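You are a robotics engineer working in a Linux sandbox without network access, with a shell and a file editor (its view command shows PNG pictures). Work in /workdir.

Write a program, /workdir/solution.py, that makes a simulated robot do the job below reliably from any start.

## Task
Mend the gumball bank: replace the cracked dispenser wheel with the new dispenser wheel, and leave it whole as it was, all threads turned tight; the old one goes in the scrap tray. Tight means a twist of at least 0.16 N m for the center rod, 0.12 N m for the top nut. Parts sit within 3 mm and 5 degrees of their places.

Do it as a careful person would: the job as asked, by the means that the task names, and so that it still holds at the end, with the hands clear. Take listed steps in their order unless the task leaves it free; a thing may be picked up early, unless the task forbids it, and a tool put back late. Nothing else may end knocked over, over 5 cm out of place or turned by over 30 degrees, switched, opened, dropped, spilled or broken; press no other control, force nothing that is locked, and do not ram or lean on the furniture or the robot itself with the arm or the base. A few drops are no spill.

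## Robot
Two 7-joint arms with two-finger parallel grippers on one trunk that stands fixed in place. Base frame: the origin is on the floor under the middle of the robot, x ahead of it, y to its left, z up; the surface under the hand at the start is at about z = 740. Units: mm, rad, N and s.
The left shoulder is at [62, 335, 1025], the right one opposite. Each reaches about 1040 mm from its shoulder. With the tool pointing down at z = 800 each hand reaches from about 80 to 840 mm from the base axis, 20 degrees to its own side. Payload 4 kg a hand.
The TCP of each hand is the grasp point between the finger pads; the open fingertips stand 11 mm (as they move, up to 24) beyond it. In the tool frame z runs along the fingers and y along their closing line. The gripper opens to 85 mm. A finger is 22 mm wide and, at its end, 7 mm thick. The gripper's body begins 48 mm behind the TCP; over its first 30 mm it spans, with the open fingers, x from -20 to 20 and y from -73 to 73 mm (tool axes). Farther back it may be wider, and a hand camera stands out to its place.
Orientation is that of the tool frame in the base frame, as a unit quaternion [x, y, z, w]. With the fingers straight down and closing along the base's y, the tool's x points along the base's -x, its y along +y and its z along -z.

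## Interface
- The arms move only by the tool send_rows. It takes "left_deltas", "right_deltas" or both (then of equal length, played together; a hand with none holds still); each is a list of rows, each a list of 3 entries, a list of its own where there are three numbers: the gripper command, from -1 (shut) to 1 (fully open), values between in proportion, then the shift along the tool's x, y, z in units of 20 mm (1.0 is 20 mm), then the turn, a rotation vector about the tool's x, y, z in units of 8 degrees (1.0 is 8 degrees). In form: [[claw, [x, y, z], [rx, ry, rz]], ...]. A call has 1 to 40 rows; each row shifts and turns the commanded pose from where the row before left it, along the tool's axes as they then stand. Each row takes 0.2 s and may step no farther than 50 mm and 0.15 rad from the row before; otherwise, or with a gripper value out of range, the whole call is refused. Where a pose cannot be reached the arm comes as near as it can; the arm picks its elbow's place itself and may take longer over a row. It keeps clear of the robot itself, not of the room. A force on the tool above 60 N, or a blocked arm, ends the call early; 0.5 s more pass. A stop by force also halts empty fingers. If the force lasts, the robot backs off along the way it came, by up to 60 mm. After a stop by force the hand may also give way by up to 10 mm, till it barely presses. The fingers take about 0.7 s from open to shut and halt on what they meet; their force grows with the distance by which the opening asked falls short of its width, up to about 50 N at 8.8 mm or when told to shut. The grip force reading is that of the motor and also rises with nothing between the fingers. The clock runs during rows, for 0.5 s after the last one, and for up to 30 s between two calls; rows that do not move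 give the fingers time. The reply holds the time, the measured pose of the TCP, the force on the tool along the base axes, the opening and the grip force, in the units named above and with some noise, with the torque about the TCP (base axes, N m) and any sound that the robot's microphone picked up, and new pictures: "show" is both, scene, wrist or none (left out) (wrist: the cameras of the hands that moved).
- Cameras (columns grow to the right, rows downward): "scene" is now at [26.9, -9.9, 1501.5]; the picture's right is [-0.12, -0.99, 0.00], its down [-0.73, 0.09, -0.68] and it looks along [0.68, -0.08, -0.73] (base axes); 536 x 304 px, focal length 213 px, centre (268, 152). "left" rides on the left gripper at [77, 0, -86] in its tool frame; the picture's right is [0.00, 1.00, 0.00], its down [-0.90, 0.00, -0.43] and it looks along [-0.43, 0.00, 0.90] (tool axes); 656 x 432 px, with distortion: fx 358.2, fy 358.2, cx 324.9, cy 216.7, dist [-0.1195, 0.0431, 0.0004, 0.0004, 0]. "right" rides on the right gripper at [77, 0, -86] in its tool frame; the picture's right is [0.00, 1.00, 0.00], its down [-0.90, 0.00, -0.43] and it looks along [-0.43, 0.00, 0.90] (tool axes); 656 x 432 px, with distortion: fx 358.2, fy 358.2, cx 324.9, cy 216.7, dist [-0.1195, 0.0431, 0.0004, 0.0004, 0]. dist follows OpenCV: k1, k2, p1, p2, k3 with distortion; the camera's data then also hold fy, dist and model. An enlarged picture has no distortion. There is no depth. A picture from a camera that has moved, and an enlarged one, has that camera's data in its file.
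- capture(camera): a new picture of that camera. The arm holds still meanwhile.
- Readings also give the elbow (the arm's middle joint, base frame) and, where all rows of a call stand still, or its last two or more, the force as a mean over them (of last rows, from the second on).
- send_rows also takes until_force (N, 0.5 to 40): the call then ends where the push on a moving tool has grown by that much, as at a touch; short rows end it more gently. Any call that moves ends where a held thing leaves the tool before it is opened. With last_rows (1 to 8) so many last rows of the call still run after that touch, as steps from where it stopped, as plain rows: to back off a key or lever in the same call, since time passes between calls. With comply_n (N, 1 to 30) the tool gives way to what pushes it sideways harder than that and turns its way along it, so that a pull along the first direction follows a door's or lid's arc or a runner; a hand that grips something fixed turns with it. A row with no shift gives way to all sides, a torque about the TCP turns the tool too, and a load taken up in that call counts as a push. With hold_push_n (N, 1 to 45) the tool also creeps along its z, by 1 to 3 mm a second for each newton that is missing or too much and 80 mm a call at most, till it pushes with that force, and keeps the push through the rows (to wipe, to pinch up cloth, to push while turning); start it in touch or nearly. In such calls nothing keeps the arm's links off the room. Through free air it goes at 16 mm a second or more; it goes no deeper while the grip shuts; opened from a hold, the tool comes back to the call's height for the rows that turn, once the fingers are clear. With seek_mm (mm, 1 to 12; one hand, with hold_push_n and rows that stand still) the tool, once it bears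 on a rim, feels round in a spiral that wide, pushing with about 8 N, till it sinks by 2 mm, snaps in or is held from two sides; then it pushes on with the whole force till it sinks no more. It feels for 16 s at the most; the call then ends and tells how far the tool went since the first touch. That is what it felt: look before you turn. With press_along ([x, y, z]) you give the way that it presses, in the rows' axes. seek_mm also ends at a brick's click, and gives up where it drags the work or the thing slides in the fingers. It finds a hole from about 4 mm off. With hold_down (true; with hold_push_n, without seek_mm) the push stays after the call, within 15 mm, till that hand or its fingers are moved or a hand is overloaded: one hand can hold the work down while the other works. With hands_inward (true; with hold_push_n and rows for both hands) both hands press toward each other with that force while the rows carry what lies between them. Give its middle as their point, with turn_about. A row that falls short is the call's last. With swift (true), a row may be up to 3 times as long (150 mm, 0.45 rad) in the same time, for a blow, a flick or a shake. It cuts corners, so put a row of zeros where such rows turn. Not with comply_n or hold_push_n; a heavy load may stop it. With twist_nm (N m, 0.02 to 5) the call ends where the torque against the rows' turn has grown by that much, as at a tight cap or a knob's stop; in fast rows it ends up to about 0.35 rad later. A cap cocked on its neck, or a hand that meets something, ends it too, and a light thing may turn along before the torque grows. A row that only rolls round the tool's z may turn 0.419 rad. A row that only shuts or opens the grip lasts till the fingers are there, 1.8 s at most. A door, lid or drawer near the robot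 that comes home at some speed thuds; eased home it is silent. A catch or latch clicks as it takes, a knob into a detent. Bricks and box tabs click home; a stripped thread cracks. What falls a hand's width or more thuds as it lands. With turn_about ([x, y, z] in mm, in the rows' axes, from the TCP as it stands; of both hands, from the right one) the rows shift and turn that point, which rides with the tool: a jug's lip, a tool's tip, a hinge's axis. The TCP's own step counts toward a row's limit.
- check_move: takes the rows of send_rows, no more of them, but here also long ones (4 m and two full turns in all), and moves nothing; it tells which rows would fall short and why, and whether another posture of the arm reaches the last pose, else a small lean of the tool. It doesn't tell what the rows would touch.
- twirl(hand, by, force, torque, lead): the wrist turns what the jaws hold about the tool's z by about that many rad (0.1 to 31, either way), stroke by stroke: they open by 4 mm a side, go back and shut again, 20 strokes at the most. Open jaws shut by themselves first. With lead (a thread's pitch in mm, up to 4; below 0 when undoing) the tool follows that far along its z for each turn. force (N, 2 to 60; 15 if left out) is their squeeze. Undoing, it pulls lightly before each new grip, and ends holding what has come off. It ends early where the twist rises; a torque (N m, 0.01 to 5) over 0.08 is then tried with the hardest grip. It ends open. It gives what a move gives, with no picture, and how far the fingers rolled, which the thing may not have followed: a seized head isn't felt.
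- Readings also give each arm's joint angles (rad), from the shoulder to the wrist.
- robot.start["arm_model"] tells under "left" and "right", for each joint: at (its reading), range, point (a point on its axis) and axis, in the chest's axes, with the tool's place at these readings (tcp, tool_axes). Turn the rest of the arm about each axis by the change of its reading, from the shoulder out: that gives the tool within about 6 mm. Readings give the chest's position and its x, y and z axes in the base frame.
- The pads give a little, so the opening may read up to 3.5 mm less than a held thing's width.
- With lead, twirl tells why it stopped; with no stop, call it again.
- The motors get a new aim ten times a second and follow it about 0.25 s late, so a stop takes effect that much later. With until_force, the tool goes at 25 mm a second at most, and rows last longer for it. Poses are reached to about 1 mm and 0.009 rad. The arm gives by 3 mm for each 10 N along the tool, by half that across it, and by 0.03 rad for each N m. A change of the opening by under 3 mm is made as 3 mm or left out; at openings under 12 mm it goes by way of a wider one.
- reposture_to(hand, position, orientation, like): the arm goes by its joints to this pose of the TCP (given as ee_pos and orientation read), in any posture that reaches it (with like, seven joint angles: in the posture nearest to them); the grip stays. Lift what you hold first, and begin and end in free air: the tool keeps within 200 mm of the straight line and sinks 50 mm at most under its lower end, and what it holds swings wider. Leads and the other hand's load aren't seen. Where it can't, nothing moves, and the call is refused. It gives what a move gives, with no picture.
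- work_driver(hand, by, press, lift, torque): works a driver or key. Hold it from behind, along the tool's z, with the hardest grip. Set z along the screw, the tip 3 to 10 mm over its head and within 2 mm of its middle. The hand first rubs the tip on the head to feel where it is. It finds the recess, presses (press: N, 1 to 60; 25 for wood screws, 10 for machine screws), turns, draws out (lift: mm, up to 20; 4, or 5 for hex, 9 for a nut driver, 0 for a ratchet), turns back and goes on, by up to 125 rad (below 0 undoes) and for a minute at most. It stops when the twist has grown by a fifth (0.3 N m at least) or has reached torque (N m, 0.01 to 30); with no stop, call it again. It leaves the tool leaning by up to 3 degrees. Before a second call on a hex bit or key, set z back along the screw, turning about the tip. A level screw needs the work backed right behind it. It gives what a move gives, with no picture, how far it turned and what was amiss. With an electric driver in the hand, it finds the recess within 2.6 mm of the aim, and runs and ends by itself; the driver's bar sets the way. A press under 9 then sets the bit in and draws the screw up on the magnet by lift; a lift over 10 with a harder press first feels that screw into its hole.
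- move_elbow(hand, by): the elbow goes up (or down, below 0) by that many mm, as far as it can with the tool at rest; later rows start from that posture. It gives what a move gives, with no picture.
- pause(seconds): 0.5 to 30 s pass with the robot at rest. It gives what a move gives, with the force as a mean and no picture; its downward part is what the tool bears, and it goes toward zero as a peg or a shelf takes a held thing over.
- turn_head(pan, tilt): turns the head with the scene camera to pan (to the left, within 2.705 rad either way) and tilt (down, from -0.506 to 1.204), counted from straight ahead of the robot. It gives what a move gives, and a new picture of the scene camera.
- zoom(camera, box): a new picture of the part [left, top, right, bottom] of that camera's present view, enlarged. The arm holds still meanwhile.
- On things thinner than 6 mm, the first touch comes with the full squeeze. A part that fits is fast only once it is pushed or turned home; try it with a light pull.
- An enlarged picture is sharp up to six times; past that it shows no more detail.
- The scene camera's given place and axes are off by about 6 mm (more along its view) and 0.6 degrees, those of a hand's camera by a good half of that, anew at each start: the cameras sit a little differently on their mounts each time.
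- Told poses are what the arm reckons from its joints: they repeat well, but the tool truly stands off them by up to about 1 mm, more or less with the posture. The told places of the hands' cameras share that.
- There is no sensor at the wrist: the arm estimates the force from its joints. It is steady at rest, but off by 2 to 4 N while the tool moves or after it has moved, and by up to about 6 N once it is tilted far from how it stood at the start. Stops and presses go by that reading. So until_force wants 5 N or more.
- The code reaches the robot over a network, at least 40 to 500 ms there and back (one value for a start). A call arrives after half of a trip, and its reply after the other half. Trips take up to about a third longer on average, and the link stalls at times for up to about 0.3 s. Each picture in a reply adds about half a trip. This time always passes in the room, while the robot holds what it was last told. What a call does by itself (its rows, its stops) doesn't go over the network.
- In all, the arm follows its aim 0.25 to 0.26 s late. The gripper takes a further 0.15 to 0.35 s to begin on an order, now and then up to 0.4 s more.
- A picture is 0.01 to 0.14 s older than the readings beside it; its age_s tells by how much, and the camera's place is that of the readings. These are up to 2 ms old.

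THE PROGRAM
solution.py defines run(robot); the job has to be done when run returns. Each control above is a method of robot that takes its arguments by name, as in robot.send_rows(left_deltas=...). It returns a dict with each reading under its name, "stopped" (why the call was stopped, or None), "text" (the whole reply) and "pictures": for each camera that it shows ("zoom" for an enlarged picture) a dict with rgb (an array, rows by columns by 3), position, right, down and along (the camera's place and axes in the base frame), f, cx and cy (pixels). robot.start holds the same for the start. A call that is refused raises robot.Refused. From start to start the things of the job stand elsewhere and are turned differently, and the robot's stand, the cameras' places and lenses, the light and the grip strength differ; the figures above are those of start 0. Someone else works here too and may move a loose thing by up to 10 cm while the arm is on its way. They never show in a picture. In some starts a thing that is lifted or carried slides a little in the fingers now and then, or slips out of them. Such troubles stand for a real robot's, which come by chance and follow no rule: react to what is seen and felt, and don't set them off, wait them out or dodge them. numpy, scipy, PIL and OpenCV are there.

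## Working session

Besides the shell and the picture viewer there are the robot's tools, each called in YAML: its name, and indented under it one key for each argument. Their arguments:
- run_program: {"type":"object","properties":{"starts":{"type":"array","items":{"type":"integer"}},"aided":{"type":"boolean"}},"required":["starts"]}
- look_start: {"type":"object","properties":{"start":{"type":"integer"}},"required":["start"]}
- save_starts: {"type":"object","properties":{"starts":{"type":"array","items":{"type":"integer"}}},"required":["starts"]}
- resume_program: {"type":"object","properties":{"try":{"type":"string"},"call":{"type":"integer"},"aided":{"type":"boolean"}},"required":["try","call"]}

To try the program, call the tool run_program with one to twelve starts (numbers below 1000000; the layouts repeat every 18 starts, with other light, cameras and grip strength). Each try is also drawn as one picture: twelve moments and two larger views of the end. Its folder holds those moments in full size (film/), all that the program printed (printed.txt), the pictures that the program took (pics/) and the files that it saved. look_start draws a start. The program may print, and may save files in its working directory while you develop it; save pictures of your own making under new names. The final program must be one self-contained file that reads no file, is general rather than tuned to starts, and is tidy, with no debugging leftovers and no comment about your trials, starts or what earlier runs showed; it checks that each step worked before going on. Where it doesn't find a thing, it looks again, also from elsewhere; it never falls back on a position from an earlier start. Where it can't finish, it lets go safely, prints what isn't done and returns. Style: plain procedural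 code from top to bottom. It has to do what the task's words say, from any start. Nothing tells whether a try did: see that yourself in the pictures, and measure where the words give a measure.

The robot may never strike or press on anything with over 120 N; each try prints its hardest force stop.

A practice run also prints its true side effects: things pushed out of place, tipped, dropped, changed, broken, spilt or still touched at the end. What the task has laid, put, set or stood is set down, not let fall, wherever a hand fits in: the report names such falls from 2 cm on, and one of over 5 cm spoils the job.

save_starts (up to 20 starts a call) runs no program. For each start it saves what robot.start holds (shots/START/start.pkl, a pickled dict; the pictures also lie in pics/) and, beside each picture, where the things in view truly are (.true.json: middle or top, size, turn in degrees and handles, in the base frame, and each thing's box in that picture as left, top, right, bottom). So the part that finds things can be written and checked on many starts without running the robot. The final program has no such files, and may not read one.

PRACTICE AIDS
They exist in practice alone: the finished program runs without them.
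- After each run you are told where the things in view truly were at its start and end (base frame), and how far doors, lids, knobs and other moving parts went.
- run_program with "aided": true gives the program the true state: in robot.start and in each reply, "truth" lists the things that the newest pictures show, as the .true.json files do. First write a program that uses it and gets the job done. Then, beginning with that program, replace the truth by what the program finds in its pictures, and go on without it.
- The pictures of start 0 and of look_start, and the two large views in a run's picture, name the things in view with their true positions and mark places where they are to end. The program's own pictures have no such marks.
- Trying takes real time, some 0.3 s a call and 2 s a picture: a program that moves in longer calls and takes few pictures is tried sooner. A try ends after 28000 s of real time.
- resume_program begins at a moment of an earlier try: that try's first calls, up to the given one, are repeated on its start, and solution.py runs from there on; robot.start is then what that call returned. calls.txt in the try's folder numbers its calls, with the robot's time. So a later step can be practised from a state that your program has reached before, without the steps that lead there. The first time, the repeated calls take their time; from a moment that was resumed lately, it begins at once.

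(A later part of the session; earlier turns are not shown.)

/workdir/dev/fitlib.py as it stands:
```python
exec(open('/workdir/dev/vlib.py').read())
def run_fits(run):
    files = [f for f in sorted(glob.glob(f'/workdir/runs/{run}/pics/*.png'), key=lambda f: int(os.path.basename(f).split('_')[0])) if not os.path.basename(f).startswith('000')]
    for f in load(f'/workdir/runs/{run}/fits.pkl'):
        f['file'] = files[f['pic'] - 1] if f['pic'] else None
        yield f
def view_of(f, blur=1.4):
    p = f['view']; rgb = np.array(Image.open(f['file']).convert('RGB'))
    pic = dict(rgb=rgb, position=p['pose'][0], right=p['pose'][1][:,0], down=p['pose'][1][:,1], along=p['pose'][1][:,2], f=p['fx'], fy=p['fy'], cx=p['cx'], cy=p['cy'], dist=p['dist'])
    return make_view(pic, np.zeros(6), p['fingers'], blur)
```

```bash
cd /workdir; ls; ls src dev; wc -l src/*.py solution.py; cat dev/build.sh; cat dev/t12.py
```

```text
dev
pics
runs
shots
solution.py
src
start0
truth.txt
dev:
b1.pkl
build.sh
e1.py
e10.py
e2.py
e3.py
e4.py
e5.py
e6.py
e7.py
e8.py
e9.py
fitlib.py
hook.py
lib0.py
mont.py
stats.py
t1.py
t10.py
t11.py
t12.py
t2.py
t3.py
t4.py
t5.py
t6.py
t7.py
t8.py
t9.py
vlib.py
x_drop.py
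x_reach.py

src:
a_head.py
b_vision.py
c_motion.py
d_look.py
e_job.py
    79 src/a_head.py
   365 src/b_vision.py
   234 src/c_motion.py
   384 src/d_look.py
   464 src/e_job.py
  1600 solution.py
  3126 total
#!/bin/bash
cd /workdir; cat src/*.py > solution.py; [ "$1" = final ] || cat dev/hook.py $2 >> solution.py; python3 -m py_compile solution.py && python3 -m pyflakes solution.py 2>/dev/null | head; rm -rf __pycache__; wc -l solution.py
exec(open('/workdir/dev/fitlib.py').read())
state.table = 740
for s in range(12):
    seen = set(); out = []
    for f in run_fits(f'014_start{s}'):
        if f['args'][0][0][0] == 'tray' and f['pic'] not in seen:
            seen.add(f['pic']); c = np.array(f['truth']['scrap']['centre'][:2]); p, m = tray_in(view_of(f, 1.0), c + 10)
            out.append(f'{np.round(p - c)} {m:.0f}' if p is not None else 'None')
    import json
    j = json.load(open(glob.glob(f'/workdir/runs/014_start{s}/pics/005_zoom.json')[0])); j['rgb'] = np.array(Image.open(f'/workdir/runs/014_start{s}/pics/005_zoom.png').convert('RGB'))
    if s == 0: print([k for k in j])
    j.setdefault('position', j.get('pos')); p, m = tray_in(make_view(j), np.array([620, 0]))
    print(s, 'scene', np.round(p - c), round(m), '| hand', out)
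```

```bash
cd /workdir; cat src/a_head.py src/b_vision.py
```

```text
"""Mends the gumball bank: takes it apart, swaps the dispenser wheel and builds it up again.

Units are mm, rad and N. A pose is a pair (position, 3 x 3 rotation) in the base frame.
A part's own frame has its origin in the middle of its foot and z up its axis.
"""
from functools import lru_cache
from types import SimpleNamespace

import cv2
import numpy as np
from scipy import ndimage
from scipy.optimize import least_squares
from scipy.spatial.transform import Rotation

# Half sections (radius, height), anticlockwise. A third entry marks a corner that shows no crease.
SECTION = {
    'stand': [(0, 0), (74, 0), (74, 8), (62.5, 9.5), (52, 92), (52.4, 92, 0), (52.4, 99), (47, 99), (47, 92, 0),
              (40, 92), (40, 82, 0), (5, 82, 0), (5, 128, 0), (3, 129, 0), (3, 138.7, 0), (2, 140), (0, 140)],
    'wheel': [(5.5, 0), (38.5, 0), (38.5, 8), (13, 8), (13, 20), (5.5, 20)],
    'cone': [(5.6, 0), (25.9, 0), (25.9, 2), (13, 5), (13, 15), (5.5, 15)],
    'star': [(5.6, 0), (12, 0), (12, 11.5), (5.5, 11.5)],
    'rod': [(0, 0), (10.5, 0), (10.5, 12.8), (5, 17), (5, 39), (12.9, 39), (12.9, 54), (11.9, 55), (5, 55),
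            (4, 61.7), (3, 62, 0), (3, 96.3, 0), (2, 97.5), (0, 97.5)],
    'globe': [(0, 0), (44.3, 0), (45, 6, 0), (50, 22, 0), (52.4, 41, 0), (48.6, 60, 0), (38, 75.5, 0),
              (24.5, 86.3), (24.5, 102), (22, 102), (22, 87, 0), (0, 87, 0)],
    'collar': [(16.4, 0), (19.5, 0), (20.7, 1.5), (20.7, 6), (27.45, 6), (27.45, 16), (16.4, 16)],
    'lid': [(3.7, 0), (14, 0), (15.5, 1.5), (15.5, 6), (26.45, 6), (26.45, 15), (19, 18.7, 0), (8, 20, 0), (3.7, 20)],
    'nut': [(0, 8), (4, 8, 0), (4, 0), (12.85, 0), (12.9, 12), (10.8, 15, 0), (5, 16.7, 0), (0, 17, 0)],
}
WHEEL_HOLES = SimpleNamespace(ring=26.0, radius=9.35, top=8.0)
STAR_ARMS = SimpleNamespace(root=12.0, end=27.0, half=2.2, height=2.4)
TRAY = SimpleNamespace(size=135.0, radius=96.0, floor=4.0, height=30.0)
MAP = SimpleNamespace(corner=(0.0, -900.0), step=5.0, shape=(230, 360))


def describe(label, shape, seat, grip, side_grip, colour, period=None):
    """Seat: its foot's height in the bank. Colour: its tint against the table's.

    Grip: the width and the fingertips' height over the foot when it stands upright.
    Side grip: the width and the height along its axis at which it is taken when it lies tipped.
    Period: the turn after which it looks the same, if it is not round.
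    """
    radius = STAR_ARMS.end if shape == 'star' else max(corner[0] for corner in SECTION[shape])
    height = max(corner[1] for corner in SECTION[shape])
    return SimpleNamespace(label=label, shape=shape, seat=seat, colour=colour, period=period,
                           width=grip[0], tips=grip[1], girth=side_grip[0], waist=side_grip[1],
                           radius=radius, height=height, size=np.hypot(radius, height / 2))


PARTS = {
    'old': describe('cracked wheel', 'wheel', 82, (26, 9.5), (77, 4), (0.17, 0.17, -0.09), 2 * np.pi / 3),
    'new': describe('new wheel', 'wheel', 82, (26, 9.5), (77, 4), (0.45, 0.13, 0.08), 2 * np.pi / 3),
    'cone': describe('baffle cone', 'cone', 102, (26, 6.3), (52, 1), (-0.22, 0.75, 0.0)),
    'star': describe('stirrer star', 'star', 117, (24, 5.2), (54, 1.2), (0.08, 0.21, -0.65), np.pi / 2),
    'rod': describe('center rod', 'rod', 129.5, (26, 38), (26, 47), (0.05, 0.12, 0.03)),
    'globe': describe('clear globe', 'globe', 93, (49.5, 90.5), (49.5, 100), (0.0, 0.03, 0.03)),
    'collar': describe('neck collar', 'collar', 189, (55, 6), (55, 8), (-0.58, 0.13, 0.07)),
    'lid': describe('domed lid', 'lid', 199, (53, 7.5), (53, 8.5), (-0.17, -0.47, 0.32)),
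    'nut': describe('top nut', 'nut', 219, (26, 2.8), (26, 7.5), (-0.35, 0.31, -0.65)),
}
ABOVE_WHEEL = ('cone', 'star', 'rod', 'globe', 'collar', 'lid', 'nut')
TWIST = {'rod': 0.26, 'nut': 0.22}      # N m asked of the wrist, with a margin over what counts as tight
PITCH = 1.0                             # of both threads
THREAD = 6.0                            # a threaded part stands this much over its seat before it bites
POST = 140.0                            # height of the stand's stud over the table
STROKE = 4.5                            # the wrist turns a threaded part this far in one grip
FLAT = 0.09                             # a part tilted by less than this stands upright
LEAN_BACK, LEAN_OVER = -0.7, 1.22       # how far the fingers may lean at the table: camera below, camera above
SIDE = {'left': 1, 'right': -1}
DOWN = np.diag([-1.0, 1.0, -1.0])       # the tool's axes with the fingers straight down
UP = np.array([0.0, 0.0, 1.0])
STILL = [0, 0, 0]

# What is known of the robot and the room; filled in as the job goes on.
state = SimpleNamespace()


class Trouble(Exception):
    """A step has not worked."""


# ---------------------------------------------------------------- geometry

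def rot(vector):
    return Rotation.from_rotvec(vector).as_matrix()


def rot_z(angle):
    return rot([0, 0, angle])


def rotvec(matrix):
    return Rotation.from_matrix(matrix).as_rotvec()


def norm(vector):
    return float(np.linalg.norm(vector))


def wrap(angle, period=2 * np.pi):
    return (angle + period / 2) % period - period / 2


def compose(a, b):
    return a[0] + a[1] @ b[0], a[1] @ b[1]


def invert(a):
    return -a[1].T @ a[0], a[1].T


def nudged(pose, change):
    """The pose shifted and turned along its own axes."""
    return compose(pose, (np.asarray(change[:3], float), rot(change[3:])))


def upright(xy, z, yaw=0.0):
    return np.array([xy[0], xy[1], z], float), rot_z(yaw)


def yaw_of(pose):
    return float(np.arctan2(pose[1][1, 0] - pose[1][0, 1], pose[1][0, 0] + pose[1][1, 1]))


def tilt_of(pose):
    return float(np.arccos(np.clip(pose[1][2, 2], -1, 1)))


def fingertip(width):
    """How far the fingertips stand beyond the TCP at this opening."""
    return float(np.interp(width, [26, 40, 55, 70, 85], [24, 22.6, 20, 16.3, 11.2]))


# ---------------------------------------------------------------- fitting shapes to pictures

def project(view, points):
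    """Pixels of points; those behind the camera land far outside the picture."""
    local = (np.asarray(points, float) - view.pose[0]) @ view.pose[1]
    depth = np.maximum(local[..., 2], 1e-3)
    x, y = local[..., 0] / depth, local[..., 1] / depth
    if view.dist is not None:
        k1, k2, p1, p2, k3 = view.dist
        r2 = np.minimum(x * x + y * y, 2.0)
        gain = 1 + r2 * (k1 + r2 * (k2 + r2 * k3))
        x, y = x * gain + 2 * p1 * x * y + p2 * (r2 + 2 * x * x), y * gain + p1 * (r2 + 2 * y * y) + 2 * p2 * x * y
    return np.stack([view.cx + view.fx * x, view.cy + view.fy * y], -1)


def sample(image, pixels):
    flat = np.clip(pixels, -9999, 9999).astype(np.float32).reshape(len(pixels), -1, 2)
    values = cv2.remap(image, flat, None, cv2.INTER_LINEAR, borderMode=cv2.BORDER_REPLICATE)
    return values.reshape(pixels.shape[:-1] + image.shape[2:])


def in_picture(view, pixels, margin=4):
    height, width = view.rgb.shape[:2]
    return (pixels >= margin).all(-1) & (pixels[..., 0] < width - margin) & (pixels[..., 1] < height - margin - 4)


def make_view(picture, correction=np.zeros(6), fingers=None, blur=1.4):
    """A picture with its corrected camera, its colour gradients and their noise level."""
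    axes = np.column_stack([picture['right'], picture['down'], picture['along']])
    told = np.array(picture['position'], float), Rotation.from_matrix(axes).as_matrix()
    view = SimpleNamespace(rgb=picture['rgb'], told=told, pose=nudged(told, correction), fingers=fingers,
                           fx=picture['f'], fy=picture.get('fy', picture['f']), cx=picture['cx'],
                           cy=picture['cy'], dist=picture.get('dist'))
    smooth = cv2.GaussianBlur(np.sqrt(view.rgb.astype(np.float32) + 4), (0, 0), blur)
    view.gx, view.gy = cv2.Sobel(smooth, -1, 1, 0), cv2.Sobel(smooth, -1, 0, 1)
    view.noise = max(float(np.percentile(np.linalg.norm(view.gx, axis=2), 40)), 0.05)
    return view


def edge_strength(view, gx, gy, nx, ny):
    """Contrast across a line with normal (nx, ny), in units of the picture's noise."""
    across = np.linalg.norm(gx * nx + gy * ny, axis=-1)
    along = np.linalg.norm(gx * ny - gy * nx, axis=-1)
    return np.maximum(across - along, 0) / view.noise


@lru_cache(None)
def solid(shape):
    """The half section as a mask of quarter millimetres, shrunk a little."""
    corners = np.array([corner[:2] for corner in SECTION[shape]], float)
    corners[corners[:, 0] == 0, 0] = -2
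    mask = np.zeros((600, 320), np.uint8)
    cv2.fillPoly(mask, [np.round(corners * 4 + [0, 4]).astype(np.int32)], 1)
    return cv2.erode(mask, np.ones((3, 3), np.uint8)) > 0


def circle(radius, z, centre=(0, 0)):
    angles = np.linspace(0, 2 * np.pi, int(np.clip(radius * 3, 16, 96)), endpoint=False)
    cos, sin = np.cos(angles), np.sin(angles)
    return (np.column_stack([centre[0] + radius * cos, centre[1] + radius * sin, np.full_like(cos, z)]),
            np.column_stack([-sin, cos, 0 * cos]))


def line(a, b):
    a, b = np.array(a, float), np.array(b, float)
    count = max(1, int(norm(b - a) / 2))
    return a + np.outer((np.arange(count) + 0.5) / count, b - a), np.tile((b - a) / norm(b - a), (count, 1))


def outline(shape, eye, turned):
    """Creases and silhouettes of a shape for an eye in its own frame, as points and tangents.

    Holes and arms are included only if it is known how the shape is turned.
    """
    corners = SECTION[shape]
    rz = np.array([corner[:2] for corner in corners], float)
    step = np.roll(rz, -1, 0) - rz
    normals = np.column_stack([step[:, 1], -step[:, 0]])
    distance, bearing = np.hypot(eye[0], eye[1]) + 1e-6, np.arctan2(eye[1], eye[0])
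    pieces = []
    for i, (r, z) in enumerate(rz):
        if r == 0:
            continue
        points, tangents = circle(r, z)
        towards = np.column_stack([points[:, :2] @ eye[:2] / r - r, np.full(len(points), eye[2] - z)])
        before, after = towards @ normals[i - 1] > 0, towards @ normals[i] > 0
        keep = before != after if len(corners[i]) == 3 else before | after
        pieces.append((points[keep], tangents[keep]))
        if normals[i, 0] > 0:
            cosine = (r - normals[i, 1] / normals[i, 0] * (eye[2] - z)) / distance
            for angle in bearing + np.arccos(cosine) * np.array([-1, 1]) if abs(cosine) < 1 else ():
                ends = [(a * np.cos(angle), a * np.sin(angle), b) for a, b in (rz[i], rz[i] + step[i])]
                pieces.append(line(*ends))
    if turned and shape == 'wheel':
        for angle in np.arange(3) * 2 * np.pi / 3:
            centre = WHEEL_HOLES.ring * np.cos(angle), WHEEL_HOLES.ring * np.sin(angle)
            pieces.append(circle(WHEEL_HOLES.radius, WHEEL_HOLES.top if eye[2] > 0 else 0, centre))
    if turned and shape == 'star':
        for turn in map(rot_z, np.arange(4) * np.pi / 2):
            for y in (-STAR_ARMS.half, STAR_ARMS.half):
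                z = STAR_ARMS.height if eye[2] > 0 else 0
                pieces.append(line(turn @ [STAR_ARMS.root, y, z], turn @ [STAR_ARMS.end, y, z]))
    return np.vstack([piece[0] for piece in pieces]), np.vstack([piece[1] for piece in pieces])


def unhidden(view, points, bodies):
    """Which points the camera sees past the bodies (shape, pose) and past its own fingers."""
    rays = view.pose[0] - points
    rays /= np.linalg.norm(rays, axis=1, keepdims=True)
    path = points[:, None] + rays[:, None] * (0.8 * np.arange(1, 64) ** 1.25)[:, None]
    hidden = np.zeros(len(points), bool)
    for shape, pose in bodies:
        local = (path - pose[0]) @ pose[1]
        column = np.minimum(np.hypot(local[..., 0], local[..., 1]) * 4 + 0.5, 319).astype(int)
        row = np.clip(local[..., 2] * 4 + 4.5, 0, 599).astype(int)
        hidden |= solid(shape)[row, column].any(1)
    if view.fingers:
        tool, width = view.fingers
        path = view.pose[0] - rays[:, None] * np.arange(60, 150, 2.0)[:, None]
        nearer = np.arange(60, 150, 2.0) < np.linalg.norm(view.pose[0] - points, axis=1)[:, None]
        x, y, z = np.moveaxis((path - tool[0]) @ tool[1], -1, 0)
        pads = (abs(x) < 12.5) & (abs(abs(y) - width / 2 - 9) < 9.5) & (z < fingertip(width) + 1.5)
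        links = (abs(x) < 22) & (abs(y) > width / 2) & (z < fingertip(width) - 36)
        hidden |= ((pads | links) & nearer).any(1)
    return ~hidden


def visible_edges(view, group, pose, others=(), turned=False):
    """Edge points and tangents, in the frame of the pose, of a group of (shape, height) on one axis."""
    eye = (view.pose[0] - pose[0]) @ pose[1]
    bodies = [(shape, nudged(pose, [0, 0, z, 0, 0, 0])) for shape, z in group] + list(others)
    found = [outline(shape, eye - [0, 0, z], turned) for shape, z in group]
    points = np.vstack([piece[0] + [0, 0, z] for piece, (_, z) in zip(found, group)])
    tangents = np.vstack([piece[1] for piece in found])
    keep = unhidden(view, points @ pose[1].T + pose[0], bodies)
    return points[keep], tangents[keep]


def edge_pixels(view, points, tangents, pose):
    """Where edge points lie in the picture, and the edges' normals there."""
    pixels = project(view, points @ pose[1].T + pose[0])
    along = project(view, (points + 0.2 * tangents) @ pose[1].T + pose[0]) - pixels
    along /= np.linalg.norm(along, axis=1, keepdims=True) + 1e-9
    return pixels, along[:, ::-1] * [1, -1]


def pixels_per_mm(view, point):
    return view.fx / max((point - view.pose[0]) @ view.pose[1][:, 2], 20)


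def scan(view, group, pose, shifts, step, others=(), turned=False):
    """How well the outline matches the picture at each shift (base axes) of the pose, from 0 to 1."""
    points, tangents = visible_edges(view, group, pose, others, turned)
    if len(points) < 15:
        return np.zeros(len(shifts))
    thin = slice(None, None, 1 + len(points) // 200)
    points, tangents = points[thin], tangents[thin]
    normals = edge_pixels(view, points, tangents, pose)[1]
    direction = np.round(np.arctan2(normals[:, 1], normals[:, 0]) / np.pi * 8).astype(int) % 8
    slack = max(1, round(step * pixels_per_mm(view, pose[0]) / 2))
    maps = view.__dict__.setdefault('maps', {})
    if slack not in maps:
        layers = [edge_strength(view, view.gx, view.gy, np.float32(np.cos(a)), np.float32(np.sin(a)))
                  for a in np.arange(8) * np.pi / 8]
        layers = [cv2.blur(cv2.dilate(layer ** 2 / (layer ** 2 + 16), np.ones((2 * slack - 1,) * 2)), (3, 3))
                  for layer in layers]
        maps[slack] = np.array([layer - 0.7 * cv2.blur(layer, (8 * slack + 9,) * 2) for layer in layers])
    pixels = project(view, (points @ pose[1].T + pose[0])[None] + shifts[:, None])
    inside = in_picture(view, pixels)
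    column, row = np.moveaxis(np.where(inside[..., None], pixels + 0.5, 0).astype(int), -1, 0)
    return (maps[slack][direction, row, column] * inside).sum(1) / np.maximum(inside.sum(1), 0.7 * len(points))


def grid(reach, step):
    """Level shifts up to reach either way."""
    ticks = np.arange(-round(reach / step), round(reach / step) + 1) * step
    return np.array([(x, y, 0.0) for x in ticks for y in ticks])


def refine(view, group, pose, freedom, others=(), turned=False):
    """Draws the outline onto the picture's edges. Freedom: how far each of the pose's six numbers may go.

    Gives the pose and the share of the outline that then lies on an edge.
    """
    freedom, change, share = np.array(freedom, float), np.zeros(6), 0.0
    facets = 1.0 if group[0][0] == 'globe' else 0.4
    for index, reach in enumerate(np.maximum((1.5, 1.0, 0.7, 0.5, 0.4, 0.4), facets)):
        now = nudged(pose, change)
        if index % 2 == 0:
            points, tangents = visible_edges(view, group, now, others, turned)
        pixels, normals = edge_pixels(view, points, tangents, now)
        inside = in_picture(view, pixels)
        if inside.sum() < 15:
            return pose, 0.0
        points, tangents, pixels, normals = points[inside], tangents[inside], pixels[inside], normals[inside]
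        width = max(reach * pixels_per_mm(view, now[0] + now[1] @ points.mean(0)), 1 + reach)
        offsets = np.linspace(-2 * width, 2 * width, 41)
        probes = pixels[:, None] + normals[:, None] * offsets[:, None]
        strength = edge_strength(view, sample(view.gx, probes), sample(view.gy, probes),
                                 normals[:, 0, None, None], normals[:, 1, None, None])
        left, middle, right = strength[:, :-2], strength[:, 1:-1], strength[:, 2:]
        merit = (middle > left) * (middle >= right) * middle ** 2 / (middle ** 2 + 16)
        best = np.arange(len(points)), np.argmax(merit * np.exp(-0.5 * (offsets[1:-1] / width) ** 2), 1)
        bend = np.minimum(left[best] - 2 * middle[best] + right[best], -1e-6)
        miss = offsets[1:-1][best[1]] + np.clip((left[best] - right[best]) / (2 * bend), -1, 1) * width / 10
        share = float(np.mean((merit[best] > 0.3) & (abs(miss) < width)))
        slopes = np.zeros((len(points), 6))
        for axis in np.flatnonzero(freedom):
            trial = nudged(pose, change + np.eye(6)[axis] * 1e-3)
            slopes[:, axis] = ((project(view, points @ trial[1].T + trial[0]) - pixels) * normals).sum(1) * 1e3
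        slopes *= freedom
        prior, step = change / np.maximum(freedom, 1e-9), np.zeros(6)
        for _ in range(4):
            weight = merit[best] / (1 + ((miss - slopes @ step) / (0.5 * width)) ** 2) / width ** 2
            step = np.linalg.solve(slopes.T @ (slopes * weight[:, None]) + np.eye(6),
                                   slopes.T @ (weight * miss) - prior)
        change = change + step * freedom
    return nudged(pose, change), share


def search(view, group, poses, centre, reach, step, others=(), turned=False):
    """The best matches of a group, lying as in one of the poses, anywhere near the centre: (score, pose)."""
    tile = grid(10 * step, step)
    found = []
    for shift in grid(max(reach - 10 * step, 0), 20 * step):
        for position, rotation in poses:
            pose = np.array([centre[0], centre[1], position[2]]) + shift, rotation
            if in_picture(view, project(view, pose[0]), -10 * step * pixels_per_mm(view, pose[0])):
                scores = scan(view, group, pose, tile, step, others, turned)
                found.append((float(scores.max()), (pose[0] + tile[scores.argmax()], rotation)))
    best = []
    for score, pose in sorted(found, key=lambda match: -match[0]):
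        if all(norm(pose[0] - other[0]) > 25 for _, other in best):
            best.append((score, pose))
    return best[:6]


def log_colour(rgb):
    return np.log(np.asarray(rgb, np.float32) + 6)


def tint(colour):
    """Brightness, red against green and blue against green, of a log colour."""
    return np.stack([colour.mean(-1), colour[..., 0] - colour[..., 1], colour[..., 2] - colour[..., 1]], -1)


def map_places():
    """The place of each cell of the table's map."""
    return np.moveaxis(np.indices(MAP.shape), 0, -1) * MAP.step + MAP.corner


def cell(xy):
    """Row and column of places in the table's map."""
    index = np.round((np.asarray(xy)[..., :2] - MAP.corner) / MAP.step).astype(int)
    return tuple(np.moveaxis(np.clip(index, 0, np.subtract(MAP.shape, 1)), -1, 0))


def table_tints(view, height, near):
    """For each cell of the map at this height: its pixel, and its tint against the table's round the place near."""
    xy = map_places()
    pixels = project(view, np.dstack([xy, np.full(MAP.shape, height)]))
    tints = sample(tint(log_colour(cv2.GaussianBlur(view.rgb, (0, 0), 1.2))), pixels)
    around = (abs(np.linalg.norm(xy - near, axis=2) - 190) < 80) & in_picture(view, pixels)
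    return pixels, tints - (np.median(tints[around], 0) if around.any() else 0)


def plain_cells(view, near):
    """A map of the cells in which a view shows smooth, evenly coloured table."""
    pixels, tints = table_tints(view, state.table, near)
    rough = sample(np.sqrt((view.gx ** 2 + view.gy ** 2).sum(2)), pixels) > max(6 * view.noise, 1.5)
    unlike = np.linalg.norm(tints / [0.7, 0.11, 0.11], axis=2) > 1
    return ndimage.binary_opening(~(rough | unlike) & in_picture(view, pixels), iterations=2)


def tray_in(view, near):
    """The middle of the orange patch that is nearest to the tray in size, and how far off that size it is."""
    pixels, tints = table_tints(view, state.table + 0.75 * TRAY.height, near)
    orange = (tints[..., 1] > 0.3) & (tints[..., 2] < -0.2) & in_picture(view, pixels)
    labels, count = ndimage.label(ndimage.binary_closing(orange, iterations=2))
    found = [(None, np.inf)]
    for index in range(1, count + 1):
        cells = map_places()[labels == index].astype(np.float32)
        centre, size, _ = cv2.minAreaRect(cells)
        if len(cells) * MAP.step ** 2 > 0.3 * TRAY.size ** 2:
            found.append((np.array(centre), np.abs(np.add(size, MAP.step) - TRAY.size).max()))
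    return min(found, key=lambda patch: patch[1])


@lru_cache(None)
def body_points(shape):
    """Points spread through the inside of a shape."""
    rows, columns = np.nonzero(ndimage.binary_erosion(solid(shape), iterations=3))
    picks = np.searchsorted(np.cumsum(columns), (np.arange(80) + 0.5) / 80 * columns.sum())
    angles = np.arange(80) * 2.4
    return np.column_stack([columns[picks] * np.cos(angles), columns[picks] * np.sin(angles), rows[picks] - 4]) / 4


def likeness(view, shape, pose, colour):
    """From 0 to 1: how well the colour there, against the table round it, is the one expected."""
    points = body_points(shape) @ pose[1].T + pose[0]
    middle = points.mean(0)
    reach = np.linalg.norm(points - middle, axis=1).max() + 15
    around = np.vstack([circle(reach + more, state.table, middle)[0] for more in (0, 15)])
    tints = []
    for pixels in (project(view, points), project(view, around)):
        pixels = pixels[in_picture(view, pixels)]
        if len(pixels) < 10:
            return 0.0
        tints.append(np.median(tint(log_colour(sample(view.rgb, pixels[None])[0])), 0))
    spread = np.array([0.3, 0.08, 0.08]) + 0.4 * np.abs(colour) * [0, 1, 1]
    return float(np.exp(-0.25 * np.sum(((tints[0] - tints[1] - colour) / spread) ** 2)))
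```

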